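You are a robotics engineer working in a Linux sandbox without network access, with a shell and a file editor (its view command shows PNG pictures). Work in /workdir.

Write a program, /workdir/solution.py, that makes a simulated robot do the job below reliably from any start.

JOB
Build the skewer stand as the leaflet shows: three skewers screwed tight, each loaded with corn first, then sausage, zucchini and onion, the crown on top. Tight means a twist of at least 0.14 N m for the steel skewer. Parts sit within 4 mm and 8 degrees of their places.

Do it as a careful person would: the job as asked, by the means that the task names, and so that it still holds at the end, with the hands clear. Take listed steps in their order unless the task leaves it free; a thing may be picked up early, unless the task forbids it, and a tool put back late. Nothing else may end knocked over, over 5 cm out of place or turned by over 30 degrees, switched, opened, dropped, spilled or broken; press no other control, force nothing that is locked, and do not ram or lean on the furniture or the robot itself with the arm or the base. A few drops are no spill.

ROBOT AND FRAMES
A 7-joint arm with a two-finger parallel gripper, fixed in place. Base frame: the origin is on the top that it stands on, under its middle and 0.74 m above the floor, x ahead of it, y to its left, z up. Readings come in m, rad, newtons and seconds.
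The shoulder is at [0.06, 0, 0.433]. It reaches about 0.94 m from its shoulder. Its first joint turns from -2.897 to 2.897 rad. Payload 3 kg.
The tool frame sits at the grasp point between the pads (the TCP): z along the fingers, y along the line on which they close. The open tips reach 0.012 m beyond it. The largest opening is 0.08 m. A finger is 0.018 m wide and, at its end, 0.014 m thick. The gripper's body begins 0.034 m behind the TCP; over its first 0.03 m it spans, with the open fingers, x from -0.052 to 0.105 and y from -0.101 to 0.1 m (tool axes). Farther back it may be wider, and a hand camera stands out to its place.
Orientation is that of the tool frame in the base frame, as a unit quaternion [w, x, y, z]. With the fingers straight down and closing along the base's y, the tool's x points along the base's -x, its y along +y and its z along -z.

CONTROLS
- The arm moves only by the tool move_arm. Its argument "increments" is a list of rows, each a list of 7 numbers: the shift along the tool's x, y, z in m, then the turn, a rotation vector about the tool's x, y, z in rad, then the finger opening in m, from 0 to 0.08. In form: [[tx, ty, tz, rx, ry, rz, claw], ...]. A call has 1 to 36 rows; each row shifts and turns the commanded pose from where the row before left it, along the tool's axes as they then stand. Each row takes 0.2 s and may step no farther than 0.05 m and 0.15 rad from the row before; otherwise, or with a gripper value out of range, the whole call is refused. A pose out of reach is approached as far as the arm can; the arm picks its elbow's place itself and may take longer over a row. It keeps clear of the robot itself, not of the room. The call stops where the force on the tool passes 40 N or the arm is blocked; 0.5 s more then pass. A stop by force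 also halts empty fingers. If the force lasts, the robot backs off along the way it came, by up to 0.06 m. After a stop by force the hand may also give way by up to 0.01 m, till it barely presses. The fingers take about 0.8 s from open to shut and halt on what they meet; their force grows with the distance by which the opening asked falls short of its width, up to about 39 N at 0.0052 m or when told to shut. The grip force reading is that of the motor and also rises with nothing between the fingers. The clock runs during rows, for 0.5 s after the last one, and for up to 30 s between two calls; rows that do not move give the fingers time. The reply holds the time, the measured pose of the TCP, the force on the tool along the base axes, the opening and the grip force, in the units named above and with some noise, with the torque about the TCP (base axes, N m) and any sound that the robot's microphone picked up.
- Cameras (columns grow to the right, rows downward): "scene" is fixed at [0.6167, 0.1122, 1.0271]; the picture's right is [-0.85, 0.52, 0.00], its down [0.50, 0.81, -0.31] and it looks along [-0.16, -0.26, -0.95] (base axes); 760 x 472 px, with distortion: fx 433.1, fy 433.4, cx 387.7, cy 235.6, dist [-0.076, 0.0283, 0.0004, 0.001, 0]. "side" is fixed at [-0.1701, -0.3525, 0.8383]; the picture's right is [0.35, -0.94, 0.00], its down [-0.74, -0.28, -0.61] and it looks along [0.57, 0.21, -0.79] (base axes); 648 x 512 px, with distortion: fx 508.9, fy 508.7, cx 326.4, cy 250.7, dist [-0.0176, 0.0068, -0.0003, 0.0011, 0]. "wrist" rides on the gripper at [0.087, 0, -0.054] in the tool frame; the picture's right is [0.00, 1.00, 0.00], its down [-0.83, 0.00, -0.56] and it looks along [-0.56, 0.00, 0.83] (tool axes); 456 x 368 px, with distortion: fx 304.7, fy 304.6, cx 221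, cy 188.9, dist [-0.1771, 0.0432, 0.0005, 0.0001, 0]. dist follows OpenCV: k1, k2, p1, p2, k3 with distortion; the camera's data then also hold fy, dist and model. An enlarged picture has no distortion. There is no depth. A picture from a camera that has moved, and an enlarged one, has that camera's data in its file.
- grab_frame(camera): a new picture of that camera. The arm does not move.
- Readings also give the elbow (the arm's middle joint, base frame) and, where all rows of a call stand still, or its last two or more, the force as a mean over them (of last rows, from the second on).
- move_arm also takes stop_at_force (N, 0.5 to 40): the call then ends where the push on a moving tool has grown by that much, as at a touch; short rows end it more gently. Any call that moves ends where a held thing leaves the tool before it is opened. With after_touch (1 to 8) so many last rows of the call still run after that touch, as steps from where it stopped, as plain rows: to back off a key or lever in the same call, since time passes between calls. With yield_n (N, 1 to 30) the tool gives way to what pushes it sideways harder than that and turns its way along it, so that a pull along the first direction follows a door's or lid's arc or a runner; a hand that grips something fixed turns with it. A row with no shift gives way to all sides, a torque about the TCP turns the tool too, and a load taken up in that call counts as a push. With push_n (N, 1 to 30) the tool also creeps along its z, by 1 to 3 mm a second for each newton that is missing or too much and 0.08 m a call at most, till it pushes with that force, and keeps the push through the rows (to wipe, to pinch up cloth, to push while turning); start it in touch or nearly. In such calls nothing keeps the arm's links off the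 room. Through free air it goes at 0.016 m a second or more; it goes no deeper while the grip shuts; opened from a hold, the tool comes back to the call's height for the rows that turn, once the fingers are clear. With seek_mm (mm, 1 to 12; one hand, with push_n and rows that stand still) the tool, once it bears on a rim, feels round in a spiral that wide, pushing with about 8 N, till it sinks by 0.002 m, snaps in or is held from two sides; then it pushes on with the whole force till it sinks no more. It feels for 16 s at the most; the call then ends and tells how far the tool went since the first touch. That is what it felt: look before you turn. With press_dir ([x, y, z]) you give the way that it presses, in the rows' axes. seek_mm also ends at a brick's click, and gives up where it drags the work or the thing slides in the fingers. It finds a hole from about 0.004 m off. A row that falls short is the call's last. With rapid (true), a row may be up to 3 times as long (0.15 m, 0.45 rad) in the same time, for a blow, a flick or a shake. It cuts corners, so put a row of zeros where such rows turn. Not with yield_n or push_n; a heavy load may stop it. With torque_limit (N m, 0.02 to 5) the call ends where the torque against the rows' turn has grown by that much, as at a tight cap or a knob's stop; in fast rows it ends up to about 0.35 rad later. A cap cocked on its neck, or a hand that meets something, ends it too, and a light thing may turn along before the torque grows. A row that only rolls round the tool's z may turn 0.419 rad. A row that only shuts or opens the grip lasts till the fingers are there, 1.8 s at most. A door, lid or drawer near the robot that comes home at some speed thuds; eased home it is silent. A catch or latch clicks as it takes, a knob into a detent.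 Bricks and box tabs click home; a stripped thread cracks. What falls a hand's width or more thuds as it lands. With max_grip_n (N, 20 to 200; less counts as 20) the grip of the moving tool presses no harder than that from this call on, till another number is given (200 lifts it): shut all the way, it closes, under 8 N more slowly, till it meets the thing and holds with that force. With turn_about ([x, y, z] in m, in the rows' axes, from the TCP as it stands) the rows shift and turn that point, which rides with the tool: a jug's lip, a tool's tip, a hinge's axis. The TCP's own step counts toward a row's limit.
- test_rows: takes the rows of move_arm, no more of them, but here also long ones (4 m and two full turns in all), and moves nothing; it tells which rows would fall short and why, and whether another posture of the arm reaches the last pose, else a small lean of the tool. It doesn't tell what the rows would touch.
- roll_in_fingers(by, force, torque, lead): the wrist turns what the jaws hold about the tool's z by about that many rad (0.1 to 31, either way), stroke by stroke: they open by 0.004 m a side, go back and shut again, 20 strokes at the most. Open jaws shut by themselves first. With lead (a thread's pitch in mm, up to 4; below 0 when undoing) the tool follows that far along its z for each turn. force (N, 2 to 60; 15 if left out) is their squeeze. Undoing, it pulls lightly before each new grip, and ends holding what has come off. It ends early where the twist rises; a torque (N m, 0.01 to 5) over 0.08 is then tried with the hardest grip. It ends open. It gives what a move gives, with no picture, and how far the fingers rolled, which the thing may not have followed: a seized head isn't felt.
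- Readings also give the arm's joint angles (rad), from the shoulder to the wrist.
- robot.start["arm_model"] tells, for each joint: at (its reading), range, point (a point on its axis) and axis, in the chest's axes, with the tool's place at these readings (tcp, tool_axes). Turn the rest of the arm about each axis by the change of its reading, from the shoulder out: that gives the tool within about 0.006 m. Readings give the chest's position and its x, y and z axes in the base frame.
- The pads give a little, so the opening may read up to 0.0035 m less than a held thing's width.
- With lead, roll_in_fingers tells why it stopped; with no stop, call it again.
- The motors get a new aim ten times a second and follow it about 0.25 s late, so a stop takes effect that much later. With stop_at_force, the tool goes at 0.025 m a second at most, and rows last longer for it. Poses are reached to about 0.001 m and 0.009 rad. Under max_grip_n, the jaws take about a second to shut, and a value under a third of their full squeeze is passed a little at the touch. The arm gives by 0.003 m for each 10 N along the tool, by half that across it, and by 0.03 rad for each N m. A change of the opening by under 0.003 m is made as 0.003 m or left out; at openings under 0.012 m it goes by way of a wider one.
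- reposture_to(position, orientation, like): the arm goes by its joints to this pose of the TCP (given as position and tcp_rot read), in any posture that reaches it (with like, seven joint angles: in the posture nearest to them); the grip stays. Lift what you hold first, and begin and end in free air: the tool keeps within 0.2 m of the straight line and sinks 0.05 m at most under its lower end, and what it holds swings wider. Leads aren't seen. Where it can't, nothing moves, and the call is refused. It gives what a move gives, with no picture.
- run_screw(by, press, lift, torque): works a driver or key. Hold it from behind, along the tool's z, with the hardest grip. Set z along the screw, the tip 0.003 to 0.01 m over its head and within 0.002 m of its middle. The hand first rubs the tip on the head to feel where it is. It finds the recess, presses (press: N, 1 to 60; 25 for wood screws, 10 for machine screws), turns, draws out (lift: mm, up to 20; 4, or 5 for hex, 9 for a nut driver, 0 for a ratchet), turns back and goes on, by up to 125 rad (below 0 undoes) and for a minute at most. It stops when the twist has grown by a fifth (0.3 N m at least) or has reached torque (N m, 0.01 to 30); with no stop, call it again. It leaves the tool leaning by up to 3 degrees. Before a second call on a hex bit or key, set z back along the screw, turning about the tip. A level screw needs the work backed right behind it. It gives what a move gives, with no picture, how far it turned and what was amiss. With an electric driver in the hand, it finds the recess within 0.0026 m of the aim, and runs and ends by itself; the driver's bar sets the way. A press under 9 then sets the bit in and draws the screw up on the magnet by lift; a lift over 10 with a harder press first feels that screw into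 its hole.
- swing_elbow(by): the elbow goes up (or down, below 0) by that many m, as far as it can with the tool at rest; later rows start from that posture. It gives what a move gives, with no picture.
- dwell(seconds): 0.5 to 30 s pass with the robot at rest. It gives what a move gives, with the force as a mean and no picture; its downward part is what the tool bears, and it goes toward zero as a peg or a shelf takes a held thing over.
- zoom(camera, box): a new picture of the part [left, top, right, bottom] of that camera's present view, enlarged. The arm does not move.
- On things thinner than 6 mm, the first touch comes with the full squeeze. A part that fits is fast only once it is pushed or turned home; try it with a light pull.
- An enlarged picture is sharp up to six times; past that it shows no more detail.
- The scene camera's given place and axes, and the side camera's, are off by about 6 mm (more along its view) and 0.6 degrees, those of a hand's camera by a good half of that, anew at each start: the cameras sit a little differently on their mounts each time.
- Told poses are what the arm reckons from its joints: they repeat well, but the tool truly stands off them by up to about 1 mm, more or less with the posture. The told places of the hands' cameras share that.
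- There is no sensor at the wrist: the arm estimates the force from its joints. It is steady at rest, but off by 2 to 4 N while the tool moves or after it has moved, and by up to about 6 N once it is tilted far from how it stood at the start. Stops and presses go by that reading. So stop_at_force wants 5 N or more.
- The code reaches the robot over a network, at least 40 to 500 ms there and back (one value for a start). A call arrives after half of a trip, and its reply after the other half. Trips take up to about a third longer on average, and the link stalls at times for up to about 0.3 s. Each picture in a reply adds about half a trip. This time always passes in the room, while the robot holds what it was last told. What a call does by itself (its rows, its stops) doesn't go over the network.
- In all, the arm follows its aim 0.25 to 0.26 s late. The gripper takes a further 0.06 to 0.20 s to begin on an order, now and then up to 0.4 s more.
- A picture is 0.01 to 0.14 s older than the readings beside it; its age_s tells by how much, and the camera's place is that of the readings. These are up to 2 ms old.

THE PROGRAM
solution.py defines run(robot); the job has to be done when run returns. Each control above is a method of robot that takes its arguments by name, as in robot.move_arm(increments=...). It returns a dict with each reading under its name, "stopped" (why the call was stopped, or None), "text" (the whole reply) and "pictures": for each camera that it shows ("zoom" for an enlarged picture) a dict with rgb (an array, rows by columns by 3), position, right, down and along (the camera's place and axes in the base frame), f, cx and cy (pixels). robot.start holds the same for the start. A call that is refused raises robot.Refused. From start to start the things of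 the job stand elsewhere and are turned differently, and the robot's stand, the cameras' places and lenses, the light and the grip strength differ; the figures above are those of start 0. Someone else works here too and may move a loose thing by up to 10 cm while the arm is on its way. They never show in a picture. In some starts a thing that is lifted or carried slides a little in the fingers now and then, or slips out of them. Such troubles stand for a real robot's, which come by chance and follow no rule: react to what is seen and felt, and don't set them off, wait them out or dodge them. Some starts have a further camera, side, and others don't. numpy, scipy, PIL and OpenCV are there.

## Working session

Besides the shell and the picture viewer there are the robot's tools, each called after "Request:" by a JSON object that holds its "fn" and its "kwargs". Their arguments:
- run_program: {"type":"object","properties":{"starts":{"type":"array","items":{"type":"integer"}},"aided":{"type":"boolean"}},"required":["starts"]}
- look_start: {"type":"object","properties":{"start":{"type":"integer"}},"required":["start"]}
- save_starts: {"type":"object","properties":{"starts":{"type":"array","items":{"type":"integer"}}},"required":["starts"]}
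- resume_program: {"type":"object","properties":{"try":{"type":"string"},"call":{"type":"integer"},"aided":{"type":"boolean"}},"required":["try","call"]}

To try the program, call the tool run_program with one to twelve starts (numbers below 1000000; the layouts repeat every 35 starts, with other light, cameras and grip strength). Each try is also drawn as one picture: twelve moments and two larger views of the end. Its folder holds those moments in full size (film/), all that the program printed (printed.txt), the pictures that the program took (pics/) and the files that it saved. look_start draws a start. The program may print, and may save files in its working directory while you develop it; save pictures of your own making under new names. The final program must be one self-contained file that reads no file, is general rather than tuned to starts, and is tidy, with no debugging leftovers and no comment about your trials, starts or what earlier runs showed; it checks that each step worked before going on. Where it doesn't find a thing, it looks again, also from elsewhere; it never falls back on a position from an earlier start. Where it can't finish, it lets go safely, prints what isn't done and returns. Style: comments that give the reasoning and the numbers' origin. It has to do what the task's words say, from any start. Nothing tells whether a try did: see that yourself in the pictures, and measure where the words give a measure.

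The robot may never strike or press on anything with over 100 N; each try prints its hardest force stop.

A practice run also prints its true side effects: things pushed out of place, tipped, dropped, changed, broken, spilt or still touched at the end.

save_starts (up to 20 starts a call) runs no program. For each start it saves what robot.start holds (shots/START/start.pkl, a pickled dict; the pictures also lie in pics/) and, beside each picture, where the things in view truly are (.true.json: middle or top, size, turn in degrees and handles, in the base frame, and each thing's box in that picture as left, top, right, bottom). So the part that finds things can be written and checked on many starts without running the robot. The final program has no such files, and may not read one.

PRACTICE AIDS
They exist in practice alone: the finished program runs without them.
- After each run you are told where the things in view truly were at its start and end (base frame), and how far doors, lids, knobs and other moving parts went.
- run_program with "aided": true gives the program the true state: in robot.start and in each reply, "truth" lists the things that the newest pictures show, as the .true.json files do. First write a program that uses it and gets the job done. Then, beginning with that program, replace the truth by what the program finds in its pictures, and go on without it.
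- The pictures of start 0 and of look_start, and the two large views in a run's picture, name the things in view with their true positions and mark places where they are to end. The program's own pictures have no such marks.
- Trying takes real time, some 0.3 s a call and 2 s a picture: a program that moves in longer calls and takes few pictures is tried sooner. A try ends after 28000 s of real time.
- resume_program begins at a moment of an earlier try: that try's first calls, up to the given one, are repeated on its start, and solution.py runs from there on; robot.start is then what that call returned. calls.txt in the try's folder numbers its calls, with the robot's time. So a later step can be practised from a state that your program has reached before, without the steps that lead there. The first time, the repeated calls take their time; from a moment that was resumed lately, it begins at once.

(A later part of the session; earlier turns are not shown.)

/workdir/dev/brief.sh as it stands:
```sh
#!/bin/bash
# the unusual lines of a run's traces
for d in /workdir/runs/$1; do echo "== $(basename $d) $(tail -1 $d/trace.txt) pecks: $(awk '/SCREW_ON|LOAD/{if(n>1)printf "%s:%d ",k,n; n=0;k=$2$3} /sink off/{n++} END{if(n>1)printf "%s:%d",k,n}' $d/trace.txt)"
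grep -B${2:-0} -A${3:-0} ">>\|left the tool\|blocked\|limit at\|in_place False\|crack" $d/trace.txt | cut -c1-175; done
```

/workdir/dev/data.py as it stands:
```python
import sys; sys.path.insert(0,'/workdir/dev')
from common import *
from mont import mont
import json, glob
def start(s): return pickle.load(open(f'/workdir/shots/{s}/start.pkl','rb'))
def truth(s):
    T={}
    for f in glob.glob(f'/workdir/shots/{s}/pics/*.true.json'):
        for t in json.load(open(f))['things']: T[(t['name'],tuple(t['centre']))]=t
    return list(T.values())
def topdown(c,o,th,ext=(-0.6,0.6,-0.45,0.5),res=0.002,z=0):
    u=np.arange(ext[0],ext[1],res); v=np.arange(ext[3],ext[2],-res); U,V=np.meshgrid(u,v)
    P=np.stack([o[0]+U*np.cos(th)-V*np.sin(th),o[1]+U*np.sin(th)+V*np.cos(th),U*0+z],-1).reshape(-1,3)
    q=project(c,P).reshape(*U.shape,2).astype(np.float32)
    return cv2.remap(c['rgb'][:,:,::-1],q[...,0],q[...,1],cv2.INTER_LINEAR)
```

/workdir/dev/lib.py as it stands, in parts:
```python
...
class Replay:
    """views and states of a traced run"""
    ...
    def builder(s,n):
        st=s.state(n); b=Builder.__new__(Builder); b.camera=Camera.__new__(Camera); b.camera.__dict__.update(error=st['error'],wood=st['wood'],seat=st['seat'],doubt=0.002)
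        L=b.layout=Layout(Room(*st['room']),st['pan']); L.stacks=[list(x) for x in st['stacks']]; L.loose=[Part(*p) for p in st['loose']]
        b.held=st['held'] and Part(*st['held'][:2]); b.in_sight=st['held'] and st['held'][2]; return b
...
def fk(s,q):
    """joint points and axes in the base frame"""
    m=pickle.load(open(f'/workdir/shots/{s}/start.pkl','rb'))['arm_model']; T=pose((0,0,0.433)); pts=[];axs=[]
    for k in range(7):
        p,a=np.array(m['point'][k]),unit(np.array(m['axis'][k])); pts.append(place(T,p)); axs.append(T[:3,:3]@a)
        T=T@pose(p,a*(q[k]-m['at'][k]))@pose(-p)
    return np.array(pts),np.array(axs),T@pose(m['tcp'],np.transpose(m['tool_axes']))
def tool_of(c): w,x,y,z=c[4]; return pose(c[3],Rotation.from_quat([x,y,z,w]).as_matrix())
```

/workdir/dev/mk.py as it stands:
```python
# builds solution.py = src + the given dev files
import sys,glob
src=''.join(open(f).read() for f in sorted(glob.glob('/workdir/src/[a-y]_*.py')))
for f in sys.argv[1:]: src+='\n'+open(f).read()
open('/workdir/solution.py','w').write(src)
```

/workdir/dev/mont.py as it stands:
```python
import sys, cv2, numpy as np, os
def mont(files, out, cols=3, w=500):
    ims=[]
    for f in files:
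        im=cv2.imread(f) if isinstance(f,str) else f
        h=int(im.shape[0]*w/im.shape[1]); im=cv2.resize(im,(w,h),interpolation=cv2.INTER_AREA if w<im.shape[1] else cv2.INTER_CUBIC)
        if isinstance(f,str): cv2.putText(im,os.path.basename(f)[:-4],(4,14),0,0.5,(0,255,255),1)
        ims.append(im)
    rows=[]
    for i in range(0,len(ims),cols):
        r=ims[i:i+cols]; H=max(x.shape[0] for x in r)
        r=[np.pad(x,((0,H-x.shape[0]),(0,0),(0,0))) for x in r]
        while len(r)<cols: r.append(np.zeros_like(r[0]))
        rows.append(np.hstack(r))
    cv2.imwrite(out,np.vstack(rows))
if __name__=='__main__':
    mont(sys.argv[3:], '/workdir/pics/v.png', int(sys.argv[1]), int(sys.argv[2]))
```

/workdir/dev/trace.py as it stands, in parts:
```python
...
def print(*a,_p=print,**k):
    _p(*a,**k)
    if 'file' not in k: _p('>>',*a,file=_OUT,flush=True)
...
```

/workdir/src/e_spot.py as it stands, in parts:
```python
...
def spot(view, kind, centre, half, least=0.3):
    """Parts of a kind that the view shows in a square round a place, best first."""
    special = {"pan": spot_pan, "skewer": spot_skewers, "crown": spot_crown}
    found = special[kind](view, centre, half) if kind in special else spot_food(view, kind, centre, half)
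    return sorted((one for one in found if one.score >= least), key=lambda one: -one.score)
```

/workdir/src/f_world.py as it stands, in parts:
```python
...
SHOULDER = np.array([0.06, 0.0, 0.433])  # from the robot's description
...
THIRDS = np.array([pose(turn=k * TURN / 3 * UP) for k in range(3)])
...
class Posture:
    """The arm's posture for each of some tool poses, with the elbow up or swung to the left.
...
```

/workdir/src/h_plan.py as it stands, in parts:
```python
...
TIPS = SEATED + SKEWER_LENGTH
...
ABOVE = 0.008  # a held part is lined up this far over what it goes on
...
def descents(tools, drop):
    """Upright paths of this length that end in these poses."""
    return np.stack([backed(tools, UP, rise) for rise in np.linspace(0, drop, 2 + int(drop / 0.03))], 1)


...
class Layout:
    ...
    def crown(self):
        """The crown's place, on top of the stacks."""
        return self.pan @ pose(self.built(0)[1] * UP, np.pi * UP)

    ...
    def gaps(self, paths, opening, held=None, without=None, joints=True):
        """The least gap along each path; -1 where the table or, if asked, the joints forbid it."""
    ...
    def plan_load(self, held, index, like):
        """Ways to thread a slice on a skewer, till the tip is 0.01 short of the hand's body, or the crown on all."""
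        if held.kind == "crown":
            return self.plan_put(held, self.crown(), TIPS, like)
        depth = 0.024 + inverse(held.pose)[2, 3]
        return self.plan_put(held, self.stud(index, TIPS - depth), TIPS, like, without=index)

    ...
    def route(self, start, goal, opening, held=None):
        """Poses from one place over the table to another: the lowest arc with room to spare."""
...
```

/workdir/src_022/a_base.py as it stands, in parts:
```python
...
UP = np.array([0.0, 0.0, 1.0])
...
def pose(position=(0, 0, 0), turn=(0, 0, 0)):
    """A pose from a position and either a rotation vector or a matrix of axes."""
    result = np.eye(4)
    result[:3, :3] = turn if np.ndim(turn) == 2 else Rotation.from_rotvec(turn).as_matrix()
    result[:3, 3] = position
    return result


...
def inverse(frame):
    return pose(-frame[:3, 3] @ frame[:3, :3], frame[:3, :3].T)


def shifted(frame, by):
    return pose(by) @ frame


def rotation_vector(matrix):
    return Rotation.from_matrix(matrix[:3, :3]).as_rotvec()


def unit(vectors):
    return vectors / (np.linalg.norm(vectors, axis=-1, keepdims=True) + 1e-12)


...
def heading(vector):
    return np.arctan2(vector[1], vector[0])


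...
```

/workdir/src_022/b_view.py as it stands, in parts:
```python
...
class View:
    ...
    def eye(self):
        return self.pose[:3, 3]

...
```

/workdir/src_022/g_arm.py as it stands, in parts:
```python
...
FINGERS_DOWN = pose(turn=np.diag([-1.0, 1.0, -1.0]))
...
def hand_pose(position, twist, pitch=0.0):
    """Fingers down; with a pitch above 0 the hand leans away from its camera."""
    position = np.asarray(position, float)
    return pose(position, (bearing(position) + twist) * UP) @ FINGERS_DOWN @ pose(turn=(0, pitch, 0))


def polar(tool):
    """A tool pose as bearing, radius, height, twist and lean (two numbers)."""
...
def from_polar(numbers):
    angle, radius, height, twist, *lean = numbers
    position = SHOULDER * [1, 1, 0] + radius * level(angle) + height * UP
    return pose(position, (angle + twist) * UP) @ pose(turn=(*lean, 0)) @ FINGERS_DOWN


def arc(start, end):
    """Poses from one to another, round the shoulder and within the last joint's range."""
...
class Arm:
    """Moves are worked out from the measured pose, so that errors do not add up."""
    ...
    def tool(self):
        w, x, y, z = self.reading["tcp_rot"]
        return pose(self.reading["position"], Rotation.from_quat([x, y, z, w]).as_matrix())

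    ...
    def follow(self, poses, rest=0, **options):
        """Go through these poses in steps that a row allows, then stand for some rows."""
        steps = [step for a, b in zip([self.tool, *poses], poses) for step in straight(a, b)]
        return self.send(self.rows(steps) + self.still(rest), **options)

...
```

```bash
cd /workdir && dev/brief.sh '027_*' 2 0 | cut -c1-170 | head -150
```

```text
== 027_start11 629/1083 END real 1080 cpu 73 pecks: LOADcorn:9 LOADsausage:3 LOADsausage:2 
419/746   in_place True s0.76 n87 [ 0.1  0.1 -0.4] true-est [-0.6  0.5  0. ] tilt 0
419/746 LOAD sausage 1
>> Trying again: there is no way to reach the sausage
430/766   follow_pan [0.2 0.3] -0.11 deg true-est [-0.4  0.6  0. ] tilt 0
430/766 LOAD sausage 1
>> pull sausage [-0.0043  0.0598  0.    ]
--
593/1029   locate 2 crown True [ 0.154 -0.248  0.   ] tilt 0 true-est [-10.1 -15.1   0. ] tilt 0
593/1029   plan gap 30 lean 0.45 r 0.27 twist 38 q3 -0.40
>> Trying again: there is no way to put the crown on
== 027_start14 554/1307 END real 1213 cpu 148 pecks: 
498/1121   in_place True s0.75 n87 [ 0.1  0.2 -0. ] true-est [ 0.2 -0.   0. ] tilt 0
498/1121 LOAD onion 1
>> pull onion [-0.0867  0.024   0.    ]
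>> Trying again: there is no way to reach the onion
506/1150   follow_pan [0.6 0.2] -0.04 deg true-est [ 0.3 -0.3  0. ] tilt 0
506/1150 LOAD onion 1
>> pull onion [-0.0867  0.024   0.    ]
>> Trying again: there is no way to reach the onion
514/1177   follow_pan [-0.1 -0. ] 0.16 deg true-est [ 0.4 -0.2  0. ] tilt 0
514/1177 LOAD onion 1
>> pull onion [-0.0867  0.024   0.    ]
>> Trying again: there is no way to reach the onion
522/1204   follow_pan [-0.1 -0.2] -0.16 deg true-est [ 0.5 -0.   0. ] tilt 0
522/1204 LOAD onion 1
>> pull onion [-0.0867  0.024   0.    ]
>> Trying again: there is no way to reach the onion
530/1230   follow_pan [0.2 0.2] 0.03 deg true-est [ 0.3 -0.2  0. ] tilt 0
530/1230 LOAD onion 1
>> pull onion [-0.0867  0.024   0.    ]
>> Trying again: there is no way to reach the onion
538/1256   follow_pan [0.1 0.2] 0.07 deg true-est [ 0.3 -0.4  0. ] tilt 0
538/1256 LOAD onion 1
>> pull onion [-0.0867  0.024   0.    ]
>> Trying again: there is no way to reach the onion
546/1282   follow_pan [ 0.  -0.2] -0.08 deg true-est [ 0.2 -0.2  0. ] tilt 0
546/1282 LOAD onion 1
>> pull onion [-0.0867  0.024   0.    ]
>> Trying again: there is no way to reach the onion
554/1307   follow_pan [-0.4 -0.2] -0.28 deg true-est [ 0.6 -0.1  0. ] tilt 0
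554/1307 LOAD onion 1
>> pull onion [-0.0867  0.024   0.    ]
>> Trying again: there is no way to reach the onion
>> Stopped: there is no way to reach the onion
== 027_start19 636/1230 END real 1143 cpu 52 pecks: SCREW_ON0:4 LOADzucchini:2 
560/1112   plan gap 13 lean 0.60 r 0.16 twist -43 q3 -0.15
567/1122   held o 0.0226 ref-est [-0.2  0.5 -0.1] now-ref [-0.3  0.  -0.1] 1.1 deg s0.54 true-est [  3.7 -15.7  -2.1] tilt 2
>> Trying again: the crown has slid in the fingers
--
590/1160   plan gap 30 lean 0.30 r 0.49 twist 20 q3 -0.08
597/1171   held o 0.0223 ref-est [0.1 0.2 0.1] now-ref [0.9 0.5 0.9] 1.0 deg s0.64 true-est [-0.6 -0.7 -8. ] tilt 1
>> Trying again: the crown has slid in the fingers
== 027_start2 689/1318 END real 1243 cpu 102 pecks: LOADsausage:2 
384/814   in_place True s0.76 n83 [-0.1 -0.  -2.3] true-est [-0.9 -0.8 -0. ] tilt 0
384/814 LOAD sausage 1
>> pull sausage [-0.0266  0.0538  0.    ]
--
538/1077   locate 2 crown True [ 0.319 -0.076  0.   ] tilt 0 true-est [  7.7 -15.7   0. ] tilt 0
538/1077   plan gap 30 lean 0.60 r 0.27 twist -77 q3 -0.34
>> Trying again: there is no way to put the crown on
--
564/1117   locate 2 crown True [0.329 0.241 0.   ] tilt 0 true-est [-15.8   8.2   0. ] tilt 0
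564/1117   plan gap 30 lean 0.45 r 0.36 twist 18 q3 0.07
>> Trying again: there is no way to put the crown on
--
587/1154   locate 2 crown True [0.329 0.239 0.   ] tilt 0 true-est [-15.6   8.5   0. ] tilt 0
587/1154   plan gap 30 lean 0.45 r 0.36 twist 19 q3 0.14
>> Trying again: there is no way to put the crown on
--
610/1192   locate 2 crown True [0.331 0.241 0.   ] tilt 0 true-est [-16.1   8.2   0. ] tilt 0
610/1192   plan gap 30 lean 0.45 r 0.36 twist 19 q3 0.18
>> Trying again: there is no way to put the crown on
--
633/1229   locate 2 crown True [0.33  0.239 0.   ] tilt 0 true-est [-16.8   8.2   0. ] tilt 0
633/1229   plan gap 30 lean 0.45 r 0.36 twist 21 q3 0.23
>> Trying again: there is no way to put the crown on
--
656/1265   locate 2 crown True [0.329 0.24  0.   ] tilt 0 true-est [-16.8   8.5   0. ] tilt 0
656/1265   plan gap 30 lean 0.45 r 0.36 twist 20 q3 0.28
660/1271   ! stopped in row 6: the held thing left the tool heard: thud z 0.2098 F [-2.1, -1.1, -1.0]
>> Trying again: stopped in row 6: the held thing left the tool; the commanded pose is now the measured one
== 027_start24 620/1308 END real 1138 cpu 76 pecks: SCREW_ON2:3 
140/307   twist 0.24 0.42 0.35 0.14 | 0.10 0.37 0.35 0.15 | 0.17 0.23 0.24 0.01
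140/307 SCREW_ON 0
>> Trying again: the skewer is not where it was
--
533/1155   plan gap 9 lean 0.75 r 0.47 twist 94 q3 0.23
534/1158   ! stopped in row 2: touch z 0.024 F [1.2, -2.4, -1.4]
>> Trying again: stopped in row 2: the force on the tool changed by as much as was asked; the commanded pose now lies on the row's line, as far along as the tool got
== 027_start26 601/1207 END real 1053 cpu 74 pecks: LOADcorn:2 LOADzucchini:2 
358/766 LOAD sausage 0
363/778   locate 2 sausage False [ 0.781 -0.088  0.   ] tilt 0 true-est [-72.8  39.8   0. ] tilt 0
>> Trying again: the sausage does not look as it should
--
460/942   in_place True s0.71 n85 [-0.   0.1 -0.1] true-est [0.1 0.3 0. ] tilt 0
460/942 LOAD zucchini 1
>> pull zucchini [0.0308 0.0846 0.    ]
--
562/1139   locate 2 crown True [ 0.215 -0.209  0.   ] tilt 0 true-est [-15.5  -8.7   0. ] tilt 0
562/1139   plan gap 19 lean 0.45 r 0.26 twist -6 q3 -0.53
>> Trying again: there is no way to put the crown on
== 027_start29 591/1214 END real 1091 cpu 74 pecks: LOADsausage:2 LOADsausage:3 LOADonion:2 
514/1053   in_place True s0.79 n89 [0.  0.1 0.9] true-est [-1.1  1.1  0. ] tilt 0
514/1053 LOAD onion 1
>> pull onion [0.0096 0.0895 0.    ]
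--
549/1144   locate 2 crown True [ 0.075 -0.221  0.   ] tilt 0 true-est [ -0.3 -18.1   0. ] tilt 0
549/1144   plan gap 30 lean 0.45 r 0.22 twist -31 q3 -0.39
>> Trying again: there is no way to put the crown on
== 027_start5 704/1360 END real 1290 cpu 67 pecks: LOADzucchini:2 
538/1084   locate 2 crown True [ 0.368 -0.27   0.   ] tilt 0 true-est [ -6.6 -16.7   0. ] tilt 0
538/1084   plan gap 17 lean 0.15 r 0.41 twist -43 q3 -0.77
539/1088   ! stopped in row 2: the arm was blocked (forearm on something outside) z 0.0361 F [-1.0, 0.0, -0.9]
>> Trying again: stopped in row 2: the arm was blocked (forearm on something outside); the commanded pose is now the measured one
--
556/1118   locate 2 crown True [ 0.368 -0.27   0.   ] tilt 0 true-est [ -6.8 -17.6   0. ] tilt 0
556/1118   plan gap 11 lean 0.00 r 0.41 twist 137 q3 0.02
>> Trying again: there is no way to put the crown on
--
582/1159   locate 2 crown True [0.33  0.269 0.   ] tilt 0 true-est [-15.4  -8.8   0. ] tilt 0
582/1159   plan gap 30 lean 0.45 r 0.38 twist 15 q3 0.48
>> Trying again: there is no way to put the crown on
--
605/1198   locate 2 crown True [0.33 0.27 0.  ] tilt 0 true-est [-16.2  -9.2   0. ] tilt 0
605/1198   plan gap 30 lean 0.45 r 0.38 twist 15 q3 0.56
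>> Trying again: there is no way to put the crown on
--
628/1236   locate 2 crown True [0.33  0.271 0.   ] tilt 0 true-est [-15.8  -9.9   0. ] tilt 0
628/1236   plan gap 30 lean 0.45 r 0.38 twist 15 q3 0.62
>> Trying again: there is no way to put the crown on
--
654/1278   locate 2 crown True [0.331 0.271 0.   ] tilt 0 true-est [-15.3  -9.6   0. ] tilt 0
654/1278   plan gap 30 lean 0.45 r 0.38 twist 15 q3 0.49
>> Trying again: there is no way to put the crown on
--
677/1315   locate 2 crown True [0.329 0.27  0.   ] tilt 0 true-est [-15.8  -9.4   0. ] tilt 0
677/1315   plan gap 30 lean 0.45 r 0.38 twist 15 q3 0.57
>> Trying again: there is no way to put the crown on
--
700/1353   locate 2 crown True [0.33 0.27 0.  ] tilt 0 true-est [-16.1  -9.7   0. ] tilt 0
700/1353   plan gap 30 lean 0.45 r 0.38 twist 15 q3 0.63
>> Trying again: there is no way to put the crown on
>> Stopped: there is no way to put the crown on
```

```bash
cd /workdir && grep -h "  twist" runs/027_*/trace.txt | cut -d' ' -f4-; grep -h "in_place" runs/027_*/trace.txt | awk '{print $3,$4}' | sort | uniq -c
```

```text
twist 0.23 0.52 0.51 0.35 | 0.17 0.40 0.36 0.12 | 0.04 0.26 0.23 0.13
twist 0.10 0.35 0.31 0.27 | 0.01 0.26 0.26 0.14 | 0.23 0.34 0.33 0.01
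twist 0.46 0.20 0.17 0.26 | 0.05 0.31 0.32 0.20 | 0.01 0.22 0.18 0.31
twist 0.23 0.53 0.46 0.28 | 0.11 0.30 0.27 0.17 | 0.17 0.17 0.13 0.18
twist 0.28 0.36 0.35 0.11 | 0.03 0.32 0.32 0.11 | 0.11 0.51 0.52 0.21
twist 0.27 0.38 0.29 0.19 | 0.21 0.34 0.26 0.15 | 0.25 0.23 0.06 0.01
twist -0.06 0.29 0.29 0.08 | -0.15 0.16 0.16 -0.11 | 0.06 0.07 0.01 -0.07
twist -0.10 0.22 0.15 -0.15 | -0.01 0.24 0.08 -0.05 | 0.04 0.00 -0.06 -0.13
twist 0.03 0.17 0.18 0.03 | -0.07 0.31 0.24 0.08 | -0.17 0.23 0.25 -0.04
twist -0.25 0.05 0.03 -0.14 | -0.19 0.13 0.13 -0.09 | -0.23 -0.16 -0.18 -0.38
twist -0.01 0.24 0.21 -0.04 | -0.15 0.02 -0.03 -0.21 | -0.08 -0.03 -0.08 -0.27
twist -0.23 -0.02 -0.10 -0.19 | -0.27 -0.19 -0.19 -0.33 | -0.23 -0.16 -0.23 -0.34
twist 0.24 0.42 0.35 0.14 | 0.10 0.37 0.35 0.15 | 0.17 0.23 0.24 0.01
twist 0.11 0.26 0.27 0.12 | 0.11 0.34 0.33 0.20 | 0.08 0.17 0.14 0.13
twist 0.11 0.18 0.20 0.00 | 0.09 0.26 0.15 0.13 | -0.03 0.27 0.18 -0.01
twist -0.01 0.09 0.08 -0.06 | -0.15 0.13 0.05 -0.10 | -0.03 0.12 0.08 -0.07
twist -0.07 0.09 0.14 -0.10 | -0.27 0.20 0.14 -0.14 | -0.09 0.12 0.15 -0.12
twist 0.03 0.08 0.09 -0.06 | -0.04 0.36 0.33 -0.20 | -0.01 0.10 0.06 -0.08
twist -0.17 0.34 0.31 -0.01 | 0.07 0.37 0.37 0.06 | -0.11 0.35 0.32 0.07
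twist 0.00 0.16 0.08 -0.11 | 0.07 0.10 0.09 -0.11 | 0.01 0.32 0.32 -0.03
twist 0.09 0.28 0.26 0.01 | 0.04 0.36 0.34 0.05 | -0.05 0.29 0.29 0.06
twist 0.03 0.10 0.09 -0.10 | 0.15 0.28 0.25 -0.04 | -0.19 0.28 0.24 0.03
twist -0.06 0.21 0.20 0.04 | 0.04 0.16 0.11 -0.01 | 0.17 0.28 0.17 0.01
twist 0.11 0.17 0.16 -0.02 | -0.02 0.22 0.12 -0.09 | -0.04 0.26 0.14 -0.06
      1 True s0.55
      1 True s0.56
      1 True s0.59
      1 True s0.60
      1 True s0.62
      1 True s0.65
      2 True s0.66
      2 True s0.67
      4 True s0.68
      3 True s0.69
      3 True s0.70
      7 True s0.71
      6 True s0.72
      1 True s0.73
      7 True s0.74
      7 True s0.75
     11 True s0.76
      3 True s0.77
      4 True s0.78
      6 True s0.79
      8 True s0.80
      4 True s0.81
      3 True s0.82
      3 True s0.83
      4 True s0.84
      4 True s0.85
      2 True s0.86
      1 True s0.87
```

```bash
cd /workdir/dev && cat > t50.py <<'E'
from lib import *
R=Replay('027_start5')
ks=sorted(R.states); print([k for k in ks if 550<k<600])
for k in ks:
    if 550<k<600 and R.states[k]['held']:
        b=R.builder(k); L=b.layout; tool=tool_of([c for c in R.calls if c[0]==k and c[3] is not None][0]) if [c for c in R.calls if c[0]==k and c[3] is not None] else np.eye(4)
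        print(k,b.held.kind,b.held.pose[:3,3],rotation_vector(b.held.pose@FINGERS_DOWN), [(p.kind,p.spot.round(2),round(p.belief,1)) for p in L.loose])
        tools=L.crown()@THIRDS@inverse(b.held.pose); paths=descents(tools,TIPS+ABOVE-L.crown()[2,3])
        P=Posture(paths[:,0]); print(' span',P.span,'twist',np.degrees(P.twist),'bend',P.wrist_bend,'gaps',L.gaps(paths,0.034), L.gaps(paths,0.034,joints=False))
        pl=L.plan_load(b.held,None,tool); print([(round(p.merit,4),round(p.gap,4)) for p in pl])
        for p in pl: print('  route',L.route(tool,p.path[-1],0.022,b.held).gap)
E
OMP_NUM_THREADS=1 python3 t50.py; sed -n '/^5[3-9][0-9]\//p' ../runs/027_start5/trace.txt | cut -c1-200; sed -n '578,592p' ../runs/027_start5/calls.txt | cut -c1-300
```

```text
[551, 554, 556, 559, 563, 567, 568, 574, 580, 582, 585, 589, 593, 594]
559 crown [-0.0002  0.      0.0252] [0.0007 0.0012 1.045 ] [('crown', array([ 0.37, -0.27,  0.  ]), 1.0), ('skewer', array([0.26, 0.17, 0.  ]), np.float64(0.2)), ('onion', array([0.62, 0.12, 0.01]), np.float64(0.0)), ('skewer', array([0.6 , 0.08, 0.  ]), np.float64(0.0))]
 span [0.2076 0.2082 0.2084] twist [ -13.3302  107.0305 -133.4806] bend [0.0382 0.0416 0.0427] gaps [-1. -1. -1.] [0.0076 0.0072 0.0076]
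[]
563 crown [-0.0002  0.      0.0252] [0.0007 0.0012 1.045 ] [('skewer', array([0.26, 0.17, 0.  ]), np.float64(0.2)), ('onion', array([0.62, 0.12, 0.01]), np.float64(0.0)), ('skewer', array([0.6 , 0.08, 0.  ]), np.float64(0.0))]
 span [0.2076 0.2082 0.2084] twist [ -13.3302  107.0305 -133.4806] bend [0.0382 0.0416 0.0427] gaps [-1. -1. -1.] [0.0076 0.0072 0.0076]
[]
567 crown [-0.0002  0.      0.0252] [0.0007 0.0012 1.045 ] [('skewer', array([0.26, 0.17, 0.  ]), np.float64(0.2)), ('onion', array([0.62, 0.12, 0.01]), np.float64(0.0)), ('skewer', array([0.6 , 0.08, 0.  ]), np.float64(0.0))]
 span [0.2076 0.2082 0.2084] twist [ -13.3302  107.0305 -133.4806] bend [0.0382 0.0416 0.0427] gaps [-1. -1. -1.] [0.0076 0.0072 0.0076]
[]
568 crown [-0.0002  0.      0.0252] [0.0007 0.0012 1.045 ] [('skewer', array([0.26, 0.17, 0.  ]), np.float64(0.2)), ('onion', array([0.62, 0.12, 0.01]), np.float64(0.0)), ('skewer', array([0.6 , 0.08, 0.  ]), np.float64(0.0))]
 span [0.2081 0.2087 0.2089] twist [ -13.5566  106.8049 -133.7046] bend [0.039  0.0423 0.0434] gaps [-1. -1. -1.] [0.0076 0.0072 0.0076]
[]
585 crown [-0.0116  0.      0.0243] [-0.2352 -0.4063  1.0312] [('skewer', array([0.26, 0.17, 0.  ]), np.float64(0.2)), ('onion', array([0.62, 0.12, 0.01]), np.float64(0.0)), ('skewer', array([0.6 , 0.08, 0.  ]), np.float64(0.0)), ('crown', array([0.33, 0.27, 0.  ]), 1.0)]
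 span [0.2978 0.2171 0.1965] twist [  -5.8028   25.3355 -140.644 ] bend [ 0.6878 -0.387  -0.5559] gaps [ 0.0007 -1.     -1.    ] [0.0007 0.0003 0.0007]
[]
589 crown [-0.0116  0.      0.0243] [-0.2352 -0.4063  1.0312] [('skewer', array([0.26, 0.17, 0.  ]), np.float64(0.2)), ('onion', array([0.62, 0.12, 0.01]), np.float64(0.0)), ('skewer', array([0.6 , 0.08, 0.  ]), np.float64(0.0))]
 span [0.2978 0.2171 0.1965] twist [  -5.8028   25.3355 -140.644 ] bend [ 0.6878 -0.387  -0.5559] gaps [ 0.0007 -1.     -1.    ] [0.0007 0.0003 0.0007]
[]
593 crown [-0.0116  0.      0.0243] [-0.2352 -0.4063  1.0312] [('skewer', array([0.26, 0.17, 0.  ]), np.float64(0.2)), ('onion', array([0.62, 0.12, 0.01]), np.float64(0.0)), ('skewer', array([0.6 , 0.08, 0.  ]), np.float64(0.0))]
 span [0.2978 0.2171 0.1965] twist [  -5.8028   25.3355 -140.644 ] bend [ 0.6878 -0.387  -0.5559] gaps [ 0.0007 -1.     -1.    ] [0.0007 0.0003 0.0007]
[]
594 crown [-0.0116  0.      0.0243] [-0.2352 -0.4063  1.0312] [('skewer', array([0.26, 0.17, 0.  ]), np.float64(0.2)), ('onion', array([0.62, 0.12, 0.01]), np.float64(0.0)), ('skewer', array([0.6 , 0.08, 0.  ]), np.float64(0.0))]
 span [0.2977 0.2167 0.1967] twist [  -5.7021   25.4614 -140.5087] bend [ 0.6878 -0.387  -0.554 ] gaps [ 0.0007 -1.     -1.    ] [0.0007 0.0003 0.0007]
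[]
530/1071   in_place True s0.69 n86 [-0.2  0.1 -1. ] true-est [-0.3 -0.7  0. ] tilt 0
530/1071 LOAD crown None
538/1084   locate 2 crown True [ 0.368 -0.27   0.   ] tilt 0 true-est [ -6.6 -16.7   0. ] tilt 0
538/1084   plan gap 17 lean 0.15 r 0.41 twist -43 q3 -0.77
539/1088   ! stopped in row 2: the arm was blocked (forearm on something outside) z 0.0361 F [-1.0, 0.0, -0.9]
541/1092   reposture from [ 1.32  0.72 -2.06  2.59  0.72  1.07  0.2 ]
551/1110   follow_pan [-0.2 -0.4] 0.07 deg true-est [0.9 0.4 0. ] tilt 0
551/1110 LOAD crown None
556/1118   locate 2 crown True [ 0.368 -0.27   0.   ] tilt 0 true-est [ -6.8 -17.6   0. ] tilt 0
556/1118   plan gap 11 lean 0.00 r 0.41 twist 137 q3 0.02
568/1136   follow_pan [0.4 0.3] -0.20 deg true-est [0.4 0.1 0. ] tilt 0
568/1136 SET_DOWN
572/1146   ! stopped in row 23: touch z 0.025 F [-1.0, 1.1, 0.4]
572/1146   sink off [0.3 0.1] -> [-10.5 129.4] z 0.0080
574/1149 LOAD crown None
575/1151   reposture from [-0.32 -0.72  1.08  2.59  0.73  1.07 -0.82]
582/1159   locate 2 crown True [0.33  0.269 0.   ] tilt 0 true-est [-15.4  -8.8   0. ] tilt 0
582/1159   plan gap 30 lean 0.45 r 0.38 twist 15 q3 0.48
594/1177   follow_pan [-0.2 -0.1] 0.22 deg true-est [0.6 0.2 0. ] tilt 0
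594/1177 SET_DOWN
598/1189   ! stopped in row 24: touch z 0.0267 F [-1.3, 0.5, -0.1]
598/1189   sink off [0.3 0.1] -> [-14.3 124. ] z 0.0105
578 1154.1 s test_rows
579 1156.8 s move_arm
580 1156.9 s grab_frame
581 1159.4 s move_arm
582 1159.5 s grab_frame
583 1162.2 s move_arm
584 1163.5 s move_arm
585 1163.6 s grab_frame
586 1165.7 s move_arm
587 1168.7 s move_arm
588 1169.9 s move_arm
589 1170.1 s grab_frame
590 1171.0 s move_arm
591 1174.5 s move_arm
592 1175.8 s move_arm
```

```bash
cd /workdir/dev && cat > t51.py <<'E'
from lib import *
R=Replay('027_start5')
def swing(s,q):
    p,a,T=fk(s,q); el=p[3]; w=p[4] if False else p[5]
    out=unit(w-SHOULDER); left=unit(np.cross(UP,out)); up=np.cross(out,left); e=el-SHOULDER
    return np.arctan2(e@left,e@up),el,w
for c in R.calls:
    if 520<=c[0]<=560 and c[2] in('move_arm','reposture_to'):
        sw,el,w=swing(5,c[5]); print(c[0],c[2],np.round(c[3],3),np.round(c[5],2),'swing %.2f'%sw,el.round(2),w.round(2),(c[9] or '')[:40])
b=R.builder(538); print(b.layout.room.corner[:3,3],heading(b.layout.room.corner[:3,0]),b.layout.pan[:3,3])
E
OMP_NUM_THREADS=1 python3 t51.py; ls ../runs/027_start5 ../runs/027_start5/film
```

```text
520 move_arm [0.665 0.346 0.21 ] [ 0.83  0.83 -0.38  1.45  0.22  1.04 -0.75] swing 0.28 [0.27 0.19 0.59] [0.6  0.34 0.42] 
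522 move_arm [0.342 0.142 0.195] [ 1.01 -0.08 -0.56  2.9  -0.32  0.43 -0.43] swing -0.04 [0.12 0.02 0.75] [0.29 0.11 0.41] 
524 move_arm [0.342 0.143 0.194] [ 1.01 -0.07 -0.56  2.9  -0.32  0.43 -0.43] swing -0.04 [0.12 0.02 0.75] [0.29 0.11 0.41] 
525 move_arm [0.342 0.142 0.192] [ 1.01 -0.06 -0.56  2.9  -0.32  0.42 -0.44] swing -0.04 [0.12 0.02 0.75] [0.29 0.11 0.41] 
526 move_arm [0.342 0.142 0.146] [ 1.05  0.16 -0.52  2.88 -0.01  0.23 -0.64] swing 0.08 [0.16 0.09 0.73] [0.28 0.12 0.36] 
527 move_arm [0.342 0.142 0.146] [ 1.05  0.16 -0.52  2.88 -0.01  0.23 -0.64] swing 0.08 [0.16 0.09 0.73] [0.28 0.12 0.36] 
528 move_arm [0.341 0.142 0.21 ] [ 1.08 -0.16 -0.66  2.91 -0.42  0.49 -0.37] swing -0.10 [ 0.11 -0.01  0.76] [0.29 0.11 0.43] 
529 move_arm [0.341 0.142 0.21 ] [ 1.08 -0.16 -0.66  2.91 -0.42  0.5  -0.37] swing -0.10 [ 0.11 -0.01  0.76] [0.29 0.11 0.43] 
532 move_arm [ 0.359 -0.259  0.212] [ 0.58  0.09 -1.24  2.74  0.22  0.38 -1.54] swing 0.08 [ 0.15 -0.04  0.75] [ 0.3  -0.19  0.42] 
535 move_arm [ 0.369 -0.27   0.21 ] [ 0.66  0.48 -1.32  2.56  0.87  0.79  0.09] swing 0.46 [0.24 0.04 0.7 ] [ 0.36 -0.22  0.43] 
537 move_arm [ 0.368 -0.27   0.07 ] [ 0.23  0.8  -0.77  2.4   1.33  0.68 -0.22] swing 0.56 [0.33 0.   0.61] [ 0.38 -0.21  0.29] 
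539 move_arm [ 0.361 -0.264  0.036] [ 0.17  0.87 -0.68  2.37  1.44  0.64 -0.3 ] swing 0.56 [ 0.35 -0.    0.59] [ 0.38 -0.21  0.25] stopped in row 2: the arm was blocked (f
540 move_arm [ 0.368 -0.27   0.21 ] [ 0.64  0.44 -1.3   2.56  0.82  0.76  0.12] swing 0.42 [0.23 0.03 0.71] [ 0.35 -0.22  0.43] 
541 move_arm [ 0.361 -0.264  0.36 ] [ 1.32  0.72 -2.06  2.59  0.72  1.07  0.2 ] swing 0.68 [0.17 0.16 0.7 ] [ 0.33 -0.18  0.57] 
542 reposture_to [ 0.361 -0.264  0.36 ] [-1.32 -0.42  0.6   2.63  0.31  0.89  0.26] swing 0.25 [0.09 0.08 0.75] [ 0.31 -0.19  0.57] 
543 move_arm [ 0.361 -0.264  0.36 ] [-1.32 -0.42  0.6   2.63  0.31  0.89  0.26] swing 0.25 [0.09 0.08 0.75] [ 0.31 -0.19  0.57] 
544 move_arm [0.367 0.118 0.209] [-0.69 -0.25  1.23  2.91  0.65  0.4   0.55] swing 0.24 [0.07 0.09 0.75] [0.28 0.13 0.42] 
545 move_arm [0.368 0.119 0.21 ] [-0.69 -0.25  1.23  2.91  0.65  0.4   0.55] swing 0.24 [0.07 0.09 0.75] [0.28 0.13 0.42] 
547 move_arm [0.368 0.119 0.211] [-0.67 -0.26  1.22  2.91  0.67  0.4   0.54] swing 0.24 [0.07 0.09 0.75] [0.28 0.13 0.42] 
548 move_arm [0.368 0.119 0.21 ] [-0.47 -0.18  0.96  2.93  0.43  0.34 -0.59] swing 0.15 [0.08 0.06 0.75] [0.28 0.11 0.42] 
549 move_arm [0.368 0.119 0.21 ] [-0.46 -0.18  0.95  2.92  0.44  0.35 -0.6 ] swing 0.14 [0.08 0.06 0.75] [0.28 0.11 0.42] 
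551 move_arm [0.367 0.119 0.21 ] [-0.46 -0.18  0.95  2.93  0.44  0.35 -0.61] swing 0.15 [0.08 0.06 0.75] [0.28 0.11 0.42] 
553 move_arm [ 0.368 -0.271  0.211] [-1.    0.06  0.27  2.7  -0.04  0.37 -2.36] swing -0.02 [ 0.13 -0.07  0.74] [ 0.3  -0.21  0.42] 
555 move_arm [ 0.368 -0.269  0.07 ] [-0.83  0.55  0.02  2.56 -0.47  0.04 -2.03] swing -0.01 [ 0.22 -0.17  0.66] [ 0.29 -0.24  0.28] 
557 move_arm [ 0.369 -0.27   0.025] [-0.78  0.71 -0.04  2.49 -0.48 -0.06 -2.  ] swing 0.03 [ 0.25 -0.19  0.62] [ 0.29 -0.24  0.23] 
558 move_arm [ 0.369 -0.27   0.025] [-0.78  0.71 -0.04  2.49 -0.48 -0.06 -2.  ] swing 0.03 [ 0.25 -0.19  0.62] [ 0.29 -0.24  0.23] 
560 move_arm [ 0.368 -0.27   0.209] [-1.22  0.07  0.48  2.7  -0.09  0.38 -2.33] swing -0.03 [ 0.13 -0.08  0.74] [ 0.3  -0.22  0.42] 
[1.0036 0.1757 0.    ] 2.3581155014564317 [0.3255 0.1028 0.    ]
../runs/027_start5:
calls.txt
film
film.png
pics
printed.txt
solution.py
states.pkl
trace.txt

../runs/027_start5/film:
00_0s.png
01_40s.png
02_82s.png
03_142s.png
04_221s.png
05_308s.png
06_441s.png
07_622s.png
08_810s.png
09_1001s.png
10_1169s.png
11_1360s.png
```

```bash
cd /workdir && for d in runs/027_*; do echo $d; grep "  skewer\|  twist" $d/trace.txt | cut -d' ' -f4- | paste - - - ; done; head -30 runs/027_start11/printed.txt; cat dev/t44.py; ls dev
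```

```text
runs/027_start11
skewer []	skewer []	twist 0.23 0.52 0.51 0.35 | 0.17 0.40 0.36 0.12 | 0.04 0.26 0.23 0.13
skewer [(0.092, -76.0, 0)]	skewer [(0.092, -90.0, 0)]	twist 0.10 0.35 0.31 0.27 | 0.01 0.26 0.26 0.14 | 0.23 0.34 0.33 0.01
skewer [(0.092, 31.0, 0)]	skewer [(0.092, 22.0, 0)]	twist 0.46 0.20 0.17 0.26 | 0.05 0.31 0.32 0.20 | 0.01 0.22 0.18 0.31
runs/027_start14
skewer []	skewer []	twist 0.23 0.53 0.46 0.28 | 0.11 0.30 0.27 0.17 | 0.17 0.17 0.13 0.18
skewer [(0.092, -7.0, 0)]	skewer [(0.092, -25.0, 0)]	twist 0.28 0.36 0.35 0.11 | 0.03 0.32 0.32 0.11 | 0.11 0.51 0.52 0.21
skewer [(0.092, 172.0, 0)]	skewer [(0.092, 154.0, 0)]	twist 0.27 0.38 0.29 0.19 | 0.21 0.34 0.26 0.15 | 0.25 0.23 0.06 0.01
runs/027_start19
skewer [(0.092, -41.0, 0)]	skewer [(0.092, -53.0, 0)]	twist -0.06 0.29 0.29 0.08 | -0.15 0.16 0.16 -0.11 | 0.06 0.07 0.01 -0.07
skewer [(0.092, 41.0, 0)]	skewer [(0.092, 21.0, 0)]	twist -0.10 0.22 0.15 -0.15 | -0.01 0.24 0.08 -0.05 | 0.04 0.00 -0.06 -0.13
skewer []	skewer []	twist 0.03 0.17 0.18 0.03 | -0.07 0.31 0.24 0.08 | -0.17 0.23 0.25 -0.04
runs/027_start2
skewer [(0.092, -50.0, 0)]	skewer [(0.092, -71.0, 0)]	twist -0.25 0.05 0.03 -0.14 | -0.19 0.13 0.13 -0.09 | -0.23 -0.16 -0.18 -0.38
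skewer [(0.092, -39.0, 0)]	skewer [(0.092, -54.0, 0)]	twist -0.01 0.24 0.21 -0.04 | -0.15 0.02 -0.03 -0.21 | -0.08 -0.03 -0.08 -0.27
skewer []	skewer []	twist -0.23 -0.02 -0.10 -0.19 | -0.27 -0.19 -0.19 -0.33 | -0.23 -0.16 -0.23 -0.34
runs/027_start24
skewer [(0.092, -94.0, 0)]	skewer [(0.092, -106.0, 0)]	twist 0.24 0.42 0.35 0.14 | 0.10 0.37 0.35 0.15 | 0.17 0.23 0.24 0.01
skewer [(0.092, -115.0, 0)]	skewer [(0.092, -131.0, 0)]	twist 0.11 0.26 0.27 0.12 | 0.11 0.34 0.33 0.20 | 0.08 0.17 0.14 0.13
skewer []	skewer []	twist 0.11 0.18 0.20 0.00 | 0.09 0.26 0.15 0.13 | -0.03 0.27 0.18 -0.01
runs/027_start26
skewer [(0.092, -53.0, 0)]	skewer [(0.092, -68.0, 0)]	twist -0.01 0.09 0.08 -0.06 | -0.15 0.13 0.05 -0.10 | -0.03 0.12 0.08 -0.07
skewer [(0.092, -16.0, 0)]	skewer [(0.092, -35.0, 0)]	twist -0.07 0.09 0.14 -0.10 | -0.27 0.20 0.14 -0.14 | -0.09 0.12 0.15 -0.12
skewer []	skewer []	twist 0.03 0.08 0.09 -0.06 | -0.04 0.36 0.33 -0.20 | -0.01 0.10 0.06 -0.08
runs/027_start29
skewer [(0.092, 72.0, 0)]	skewer [(0.092, 55.0, 0)]	twist -0.17 0.34 0.31 -0.01 | 0.07 0.37 0.37 0.06 | -0.11 0.35 0.32 0.07
skewer []	skewer []	twist 0.00 0.16 0.08 -0.11 | 0.07 0.10 0.09 -0.11 | 0.01 0.32 0.32 -0.03
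skewer [(0.092, -7.0, 0)]	skewer [(0.092, -23.0, 0)]	twist 0.09 0.28 0.26 0.01 | 0.04 0.36 0.34 0.05 | -0.05 0.29 0.29 0.06
runs/027_start5
skewer []	skewer []	twist 0.03 0.10 0.09 -0.10 | 0.15 0.28 0.25 -0.04 | -0.19 0.28 0.24 0.03
skewer [(0.092, -47.0, 0)]	skewer [(0.092, -61.0, 0)]	twist -0.06 0.21 0.20 0.04 | 0.04 0.16 0.11 -0.01 | 0.17 0.28 0.17 0.01
skewer [(0.092, -30.0, 0)]	skewer [(0.092, -51.0, 0)]	twist 0.11 0.17 0.16 -0.02 | -0.02 0.22 0.12 -0.09 | -0.04 0.26 0.14 -0.06
Trying again: there is no way to reach the sausage
pull sausage [-0.0043  0.0598  0.    ]
Trying again: there is no way to put the crown on
from lib import *
for s in (0,3,4,7,8,10):
    R=Replay(f'022_start{s}'); C=R.calls
    for i,c in enumerate(C):
        if c[2]=='dwell' and C[i-1][2]!='dwell' and C[i-1][8]<0.03:
            seq=C[i-4:i+8]; z=tool_of(c)[:3,2]
            print(s,'Mz',' '.join('%5.2f'%k[7][2] for k in seq),' | Mtool',' '.join('%5.2f'%(-np.dot(k[7],tool_of(k)[:3,2])) for k in seq),'F',c[6])
aid.py
ba0.py
brief.sh
c0.py
cal.pkl
common.py
corners.pkl
data.py
dims.py
e1.py
e10.py
e11.py
e12.py
e13.py
e14.py
e15.py
e16.py
e17.py
e18.py
e2.py
e3.py
e4.py
e5.py
e6.py
e7.py
e8.py
e9.py
hand.py
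lib.py
mk.py
mont.py
rooms.pkl
sub.py
sv.py
t0.py
t1.py
t10.py
t11.py
t12.py
t13.py
t14.py
t15.py
t16.py
t17.py
t18.py
t19.py
t2.py
t20.py
t21.py
t22.py
t23.py
t24.py
t25.py
t26.py
t27.py
t28.py
t29.py
t3.py
t30.py
t31.py
t32.py
t33.py
t34.py
t35.py
t4.py
t40.py
t41.py
t42.py
t43.py
t44.py
t45.py
t46.py
t47.py
t48.py
t5.py
t50.py
t51.py
t6.py
t7.py
t8.py
t8b.py
t9.py
trace.py
```

```bash
cd /workdir && for d in runs/0{17,18,19,20,21,22,23,24,25,26,27}_*; do [ -f $d/trace.txt ] && echo "$(basename $d): $(grep -c 'LOAD\|SCREW_ON' $d/trace.txt) $(grep -B3 'left the tool' $d/trace.txt | grep -v '>>' | grep 'locate\|left' | awk '{printf "%s ", ($2=="locate")?$4:$0}' | cut -c1-200) $(grep '>>' $d/trace.txt | grep 'slid\|slipped\|not where\|look as' | cut -c18-50 | tr '\n' '|')"; done
```

```text
018_start1: 0  
019_start1: 0  
020_start0: 1 119/289   ! stopped in row 9: the held thing left the tool z 0.1529 F [-1.6, -0.4, 2.4]  
020_start2: 16  
020_start3: 15  the corn is not where it was|the corn is not where it was|the corn is not where it was|the corn is not where it was|the corn is not where it was|the corn is not where it was|the corn is not where it was|the corn is not where it was|the corn is not where it was|the corn is not where it was|orn is not where it was|
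020_start5: 11  the pan is not where it was|the pan is not where it was|the pan is not where it was|the pan is not where it was|the pan is not where it was|the pan is not where it was|the pan is not where it was|the pan is not where it was|an is not where it was|
022_start0: 17  the zucchini is not where it was|
022_start10: 16  
022_start2: 16  
022_start3: 17 skewer 173/388   ! stopped in row 4: the held thing left the tool z 0.1946 F [-0.8, 1.7, 0.7]  
022_start4: 19 onion 453/978   ! stopped in row 6: the held thing left the tool z 0.2083 F [1.6, -1.7, -0.9] crown 517/1080   ! stopped in row 4: the held thing left the tool z 0.1146 F [0.9, -2.2, -1.3]  the skewer has slid in the finger|
022_start5: 17  
022_start7: 17  the zucchini is not where it was|
022_start8: 18 corn 234/564   ! stopped in row 6: the held thing left the tool heard: thud z 0.2102 F [-0.9, -0.2, 0.3]  the sausage has slid in the finge|
023_start14: 0  
023_start2: 0  ausage is not where it was|
023_start26: 0  ucchini is not where it was|
023_start29: 0  nion is not where it was|
024_start26: 0  
025_start0: 0  
026_start0: 0  
027_start11: 18  
027_start14: 22  
027_start19: 18  the crown has slid in the fingers|the crown has slid in the fingers|
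027_start2: 22 crown 660/1271   ! stopped in row 6: the held thing left the tool heard: thud z 0.2098 F [-2.1, -1.1, -1.0]  
027_start24: 18  the skewer is not where it was|
027_start26: 18  the sausage does not look as it s|
027_start29: 17  
027_start5: 23  
```

```bash
cd /workdir && cat > dev/e19.py <<'E'
def swing_of(a):
    el=np.array(a.reading['elbow']); P=Posture(a.tool[None]); w=P.balls[0,0]
    out=unit(w-SHOULDER); left=unit(np.cross(UP,out)); e=el-SHOULDER
    return np.arctan2(e@left,e@np.cross(out,left))
def run(robot):
    a=Arm(robot)
    def t(tag): print(tag,np.round(a.reading['position'],4),np.round(a.reading['joint angles'],2),'swing %.2f'%swing_of(a),'t',a.reading['time'])
    a.follow(arc(a.tool,from_polar([polar(a.tool)[0],0.4,0.36,0,0,0])))
    for (x,y),tw,pitch in (((0.45,-0.05),-0.75,0.15),((0.33,0.1),1.6,0.3),((0.33,0.1),-1.6,0.45),((0.6,0.1),1.6,0.45),((0.6,0.1),-1.6,0.3)):
        a.follow(arc(a.tool,hand_pose((0.4,0.1,0.33),0,0)))
        g=hand_pose((x,y,0.33),tw,pitch)
        a.follow(arc(a.tool,g),rest=2); t('arrive')
        try:
            r=robot.swing_elbow(by=0.2); a.reading=r; t(' swung'); print('   ',r['text'][:200].replace('\n',' | '))
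        except robot.Refused as e: print('refused',e)
        a.follow([shifted(g,-0.14*UP)],rest=2); t(' down')
        a.follow([g],rest=2); t(' up')
E
python3 dev/mk.py dev/e19.py
```

```text
(no output)
```

Request:
{"fn": "run_program", "kwargs": {"starts": [5], "aided": true}}

```text
start 5: the program ran to its end; ended at 58 s after 26 calls; force stops 0; side effects: none; picture: runs/028_start5/film.png
truly, at the start (base frame, m): skewer pan middle [0.322, 0.11, 0.013], turned -141.0 degrees; corn wheel middle [0.694, 0.416, 0.014], turned 125.0 degrees; sausage slice middle [0.779, 0.318, 0.013], turned -66.0 degrees; zucchini slice middle [0.506, 0.055, 0.011], turned 131.0 degrees; onion slice middle [0.663, 0.339, 0.021], turned 91.0 degrees; corn wheel middle [0.389, 0.481, 0.014], turned 3.0 degrees; sausage slice middle [0.452, 0.285, 0.022], turned -24.0 degrees; zucchini slice middle [0.787, 0.159, 0.011], turned 64.0 degrees; onion slice middle [0.666, 0.19, 0.021], turned -131.0 degrees; corn wheel middle [0.485, 0.436, 0.014], turned 30.0 degrees; sausage slice middle [0.496, 0.232, 0.022], turned 128.0 degrees; zucchini slice middle [0.528, 0.322, 0.02], turned -168.0 degrees; onion slice middle [0.597, 0.107, 0.021], turned -155.0 degrees; skewer crown middle [0.37, -0.281, 0.017], turned -174.0 degrees; steel skewer middle [0.406, -0.018, 0.078], turned -127.0 degrees; steel skewer middle [0.283, -0.043, 0.078], turned -118.0 degrees
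truly, at the end (base frame, m): skewer pan middle [0.322, 0.11, 0.013], turned -141.0 degrees; corn wheel middle [0.694, 0.416, 0.014], turned 125.0 degrees; sausage slice middle [0.779, 0.318, 0.013], turned -66.0 degrees; zucchini slice middle [0.506, 0.055, 0.011], turned 131.0 degrees; onion slice middle [0.663, 0.339, 0.021], turned 91.0 degrees; corn wheel middle [0.389, 0.481, 0.014], turned 3.0 degrees; sausage slice middle [0.452, 0.285, 0.022], turned -24.0 degrees; zucchini slice middle [0.787, 0.159, 0.011], turned 64.0 degrees; onion slice middle [0.666, 0.19, 0.021], turned -131.0 degrees; corn wheel middle [0.485, 0.436, 0.014], turned 30.0 degrees; sausage slice middle [0.496, 0.232, 0.022], turned 128.0 degrees; zucchini slice middle [0.528, 0.322, 0.02], turned -168.0 degrees; onion slice middle [0.597, 0.107, 0.021], turned -155.0 degrees; skewer crown middle [0.37, -0.281, 0.017], turned -174.0 degrees; steel skewer middle [0.406, -0.018, 0.078], turned -127.0 degrees; steel skewer middle [0.283, -0.043, 0.078], turned -118.0 degrees
19  ] [ 0.18  0.13 -0.3   2.66  0.3   0.49  0.48] swing 0.05 t 9.4
 up [ 0.4494 -0.0496  0.3309] [ 0.15 -0.27 -0.32  2.62  0.02  0.89  0.72] swing -0.09 t 11.0
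arrive [0.33   0.0994 0.33  ] [ 0.71 -0.7  -0.24  2.97 -0.55  0.98 -1.09] swing -0.14 t 17.7
 swung [0.33   0.0994 0.3299] [ 0.71 -0.7  -0.24  2.97 -0.55  0.98 -1.09] swing -0.14 t 18.6
    time: 18.6 | position: [0.33, 0.0994, 0.3299] | tcp_rot: [0.082, 0.819, -0.554, 0.123] | wrist_force: [0.2, -0.4, -0.3] | wrist_torque: [-0.02, -0.02, -0.08] | opening: 0.0801 | grip_force: 0.0 | joint angles: [0.7
 down [0.3298 0.1002 0.1909] [ 0.55 -0.11 -0.22  2.98 -0.93  0.41 -0.73] swing -0.03 t 20.3
 up [0.3303 0.1009 0.3295] [ 0.7  -0.68 -0.23  2.96 -0.54  0.97 -1.09] swing -0.14 t 21.9
arrive [0.3299 0.0992 0.3299] [ 0.27 -0.65 -0.16  2.96  0.44  0.95  1.11] swing -0.10 t 29.7
 swung [0.33   0.0992 0.3298] [ 0.27 -0.65 -0.16  2.96  0.44  0.95  1.11] swing -0.10 t 30.6
    time: 30.6 | position: [0.33, 0.0992, 0.3298] | tcp_rot: [-0.182, 0.567, 0.792, 0.13] | wrist_force: [-0.1, 0.6, -0.9] | wrist_torque: [0.09, 0.04, -0.08] | opening: 0.0801 | grip_force: 0.1 | joint angles: [0.271,
 down [0.3295 0.1002 0.1905] [ 0.57 -0.09 -0.31  2.95  0.97  0.52  0.6 ] swing -0.02 t 32.3
 up [0.3302 0.0999 0.3296] [ 0.3  -0.65 -0.19  2.96  0.41  0.94  1.14] swing -0.12 t 34.0
arrive [0.6001 0.1002 0.3309] [ 0.57  0.17 -0.28  2.15 -0.51  0.94 -1.16] swing 0.04 t 41.8
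 swung [0.6001 0.1002 0.3309] [ 0.57  0.17 -0.28  2.15 -0.51  0.94 -1.16] swing 0.04 t 42.7
    time: 42.7 | position: [0.6001, 0.1002, 0.3309] | tcp_rot: [0.141, 0.757, -0.614, 0.173] | wrist_force: [-0.7, -0.9, -0.9] | wrist_torque: [-0.06, -0.13, -0.12] | opening: 0.0801 | grip_force: 0.1 | joint angles: [
 down [0.5999 0.0999 0.19  ] [ 0.57  0.46 -0.31  2.17 -0.55  0.64 -1.04] swing 0.13 t 44.4
 up [0.5994 0.1    0.3301] [ 0.57  0.17 -0.28  2.16 -0.51  0.93 -1.16] swing 0.04 t 46.0
arrive [0.5995 0.1001 0.33  ] [ 0.35  0.14 -0.25  2.17  0.44  0.89  1.24] swing 0.04 t 53.7
 swung [0.5994 0.1001 0.3299] [ 0.35  0.14 -0.25  2.17  0.44  0.89  1.24] swing 0.04 t 54.7
    time: 54.7 | position: [0.5994, 0.1001, 0.3299] | tcp_rot: [-0.115, 0.643, 0.75, 0.098] | wrist_force: [-2.3, 0.0, -0.3] | wrist_torque: [-0.01, -0.2, -0.19] | opening: 0.0801 | grip_force: 0.0 | joint angles: [0.3
 down [0.6    0.1001 0.1899] [ 0.34  0.43 -0.2   2.17  0.67  0.65  1.01] swing 0.11 t 56.3
 up [0.5997 0.1006 0.3307] [ 0.39  0.15 -0.28  2.17  0.44  0.9   1.24] swing 0.05 t 58.0
```

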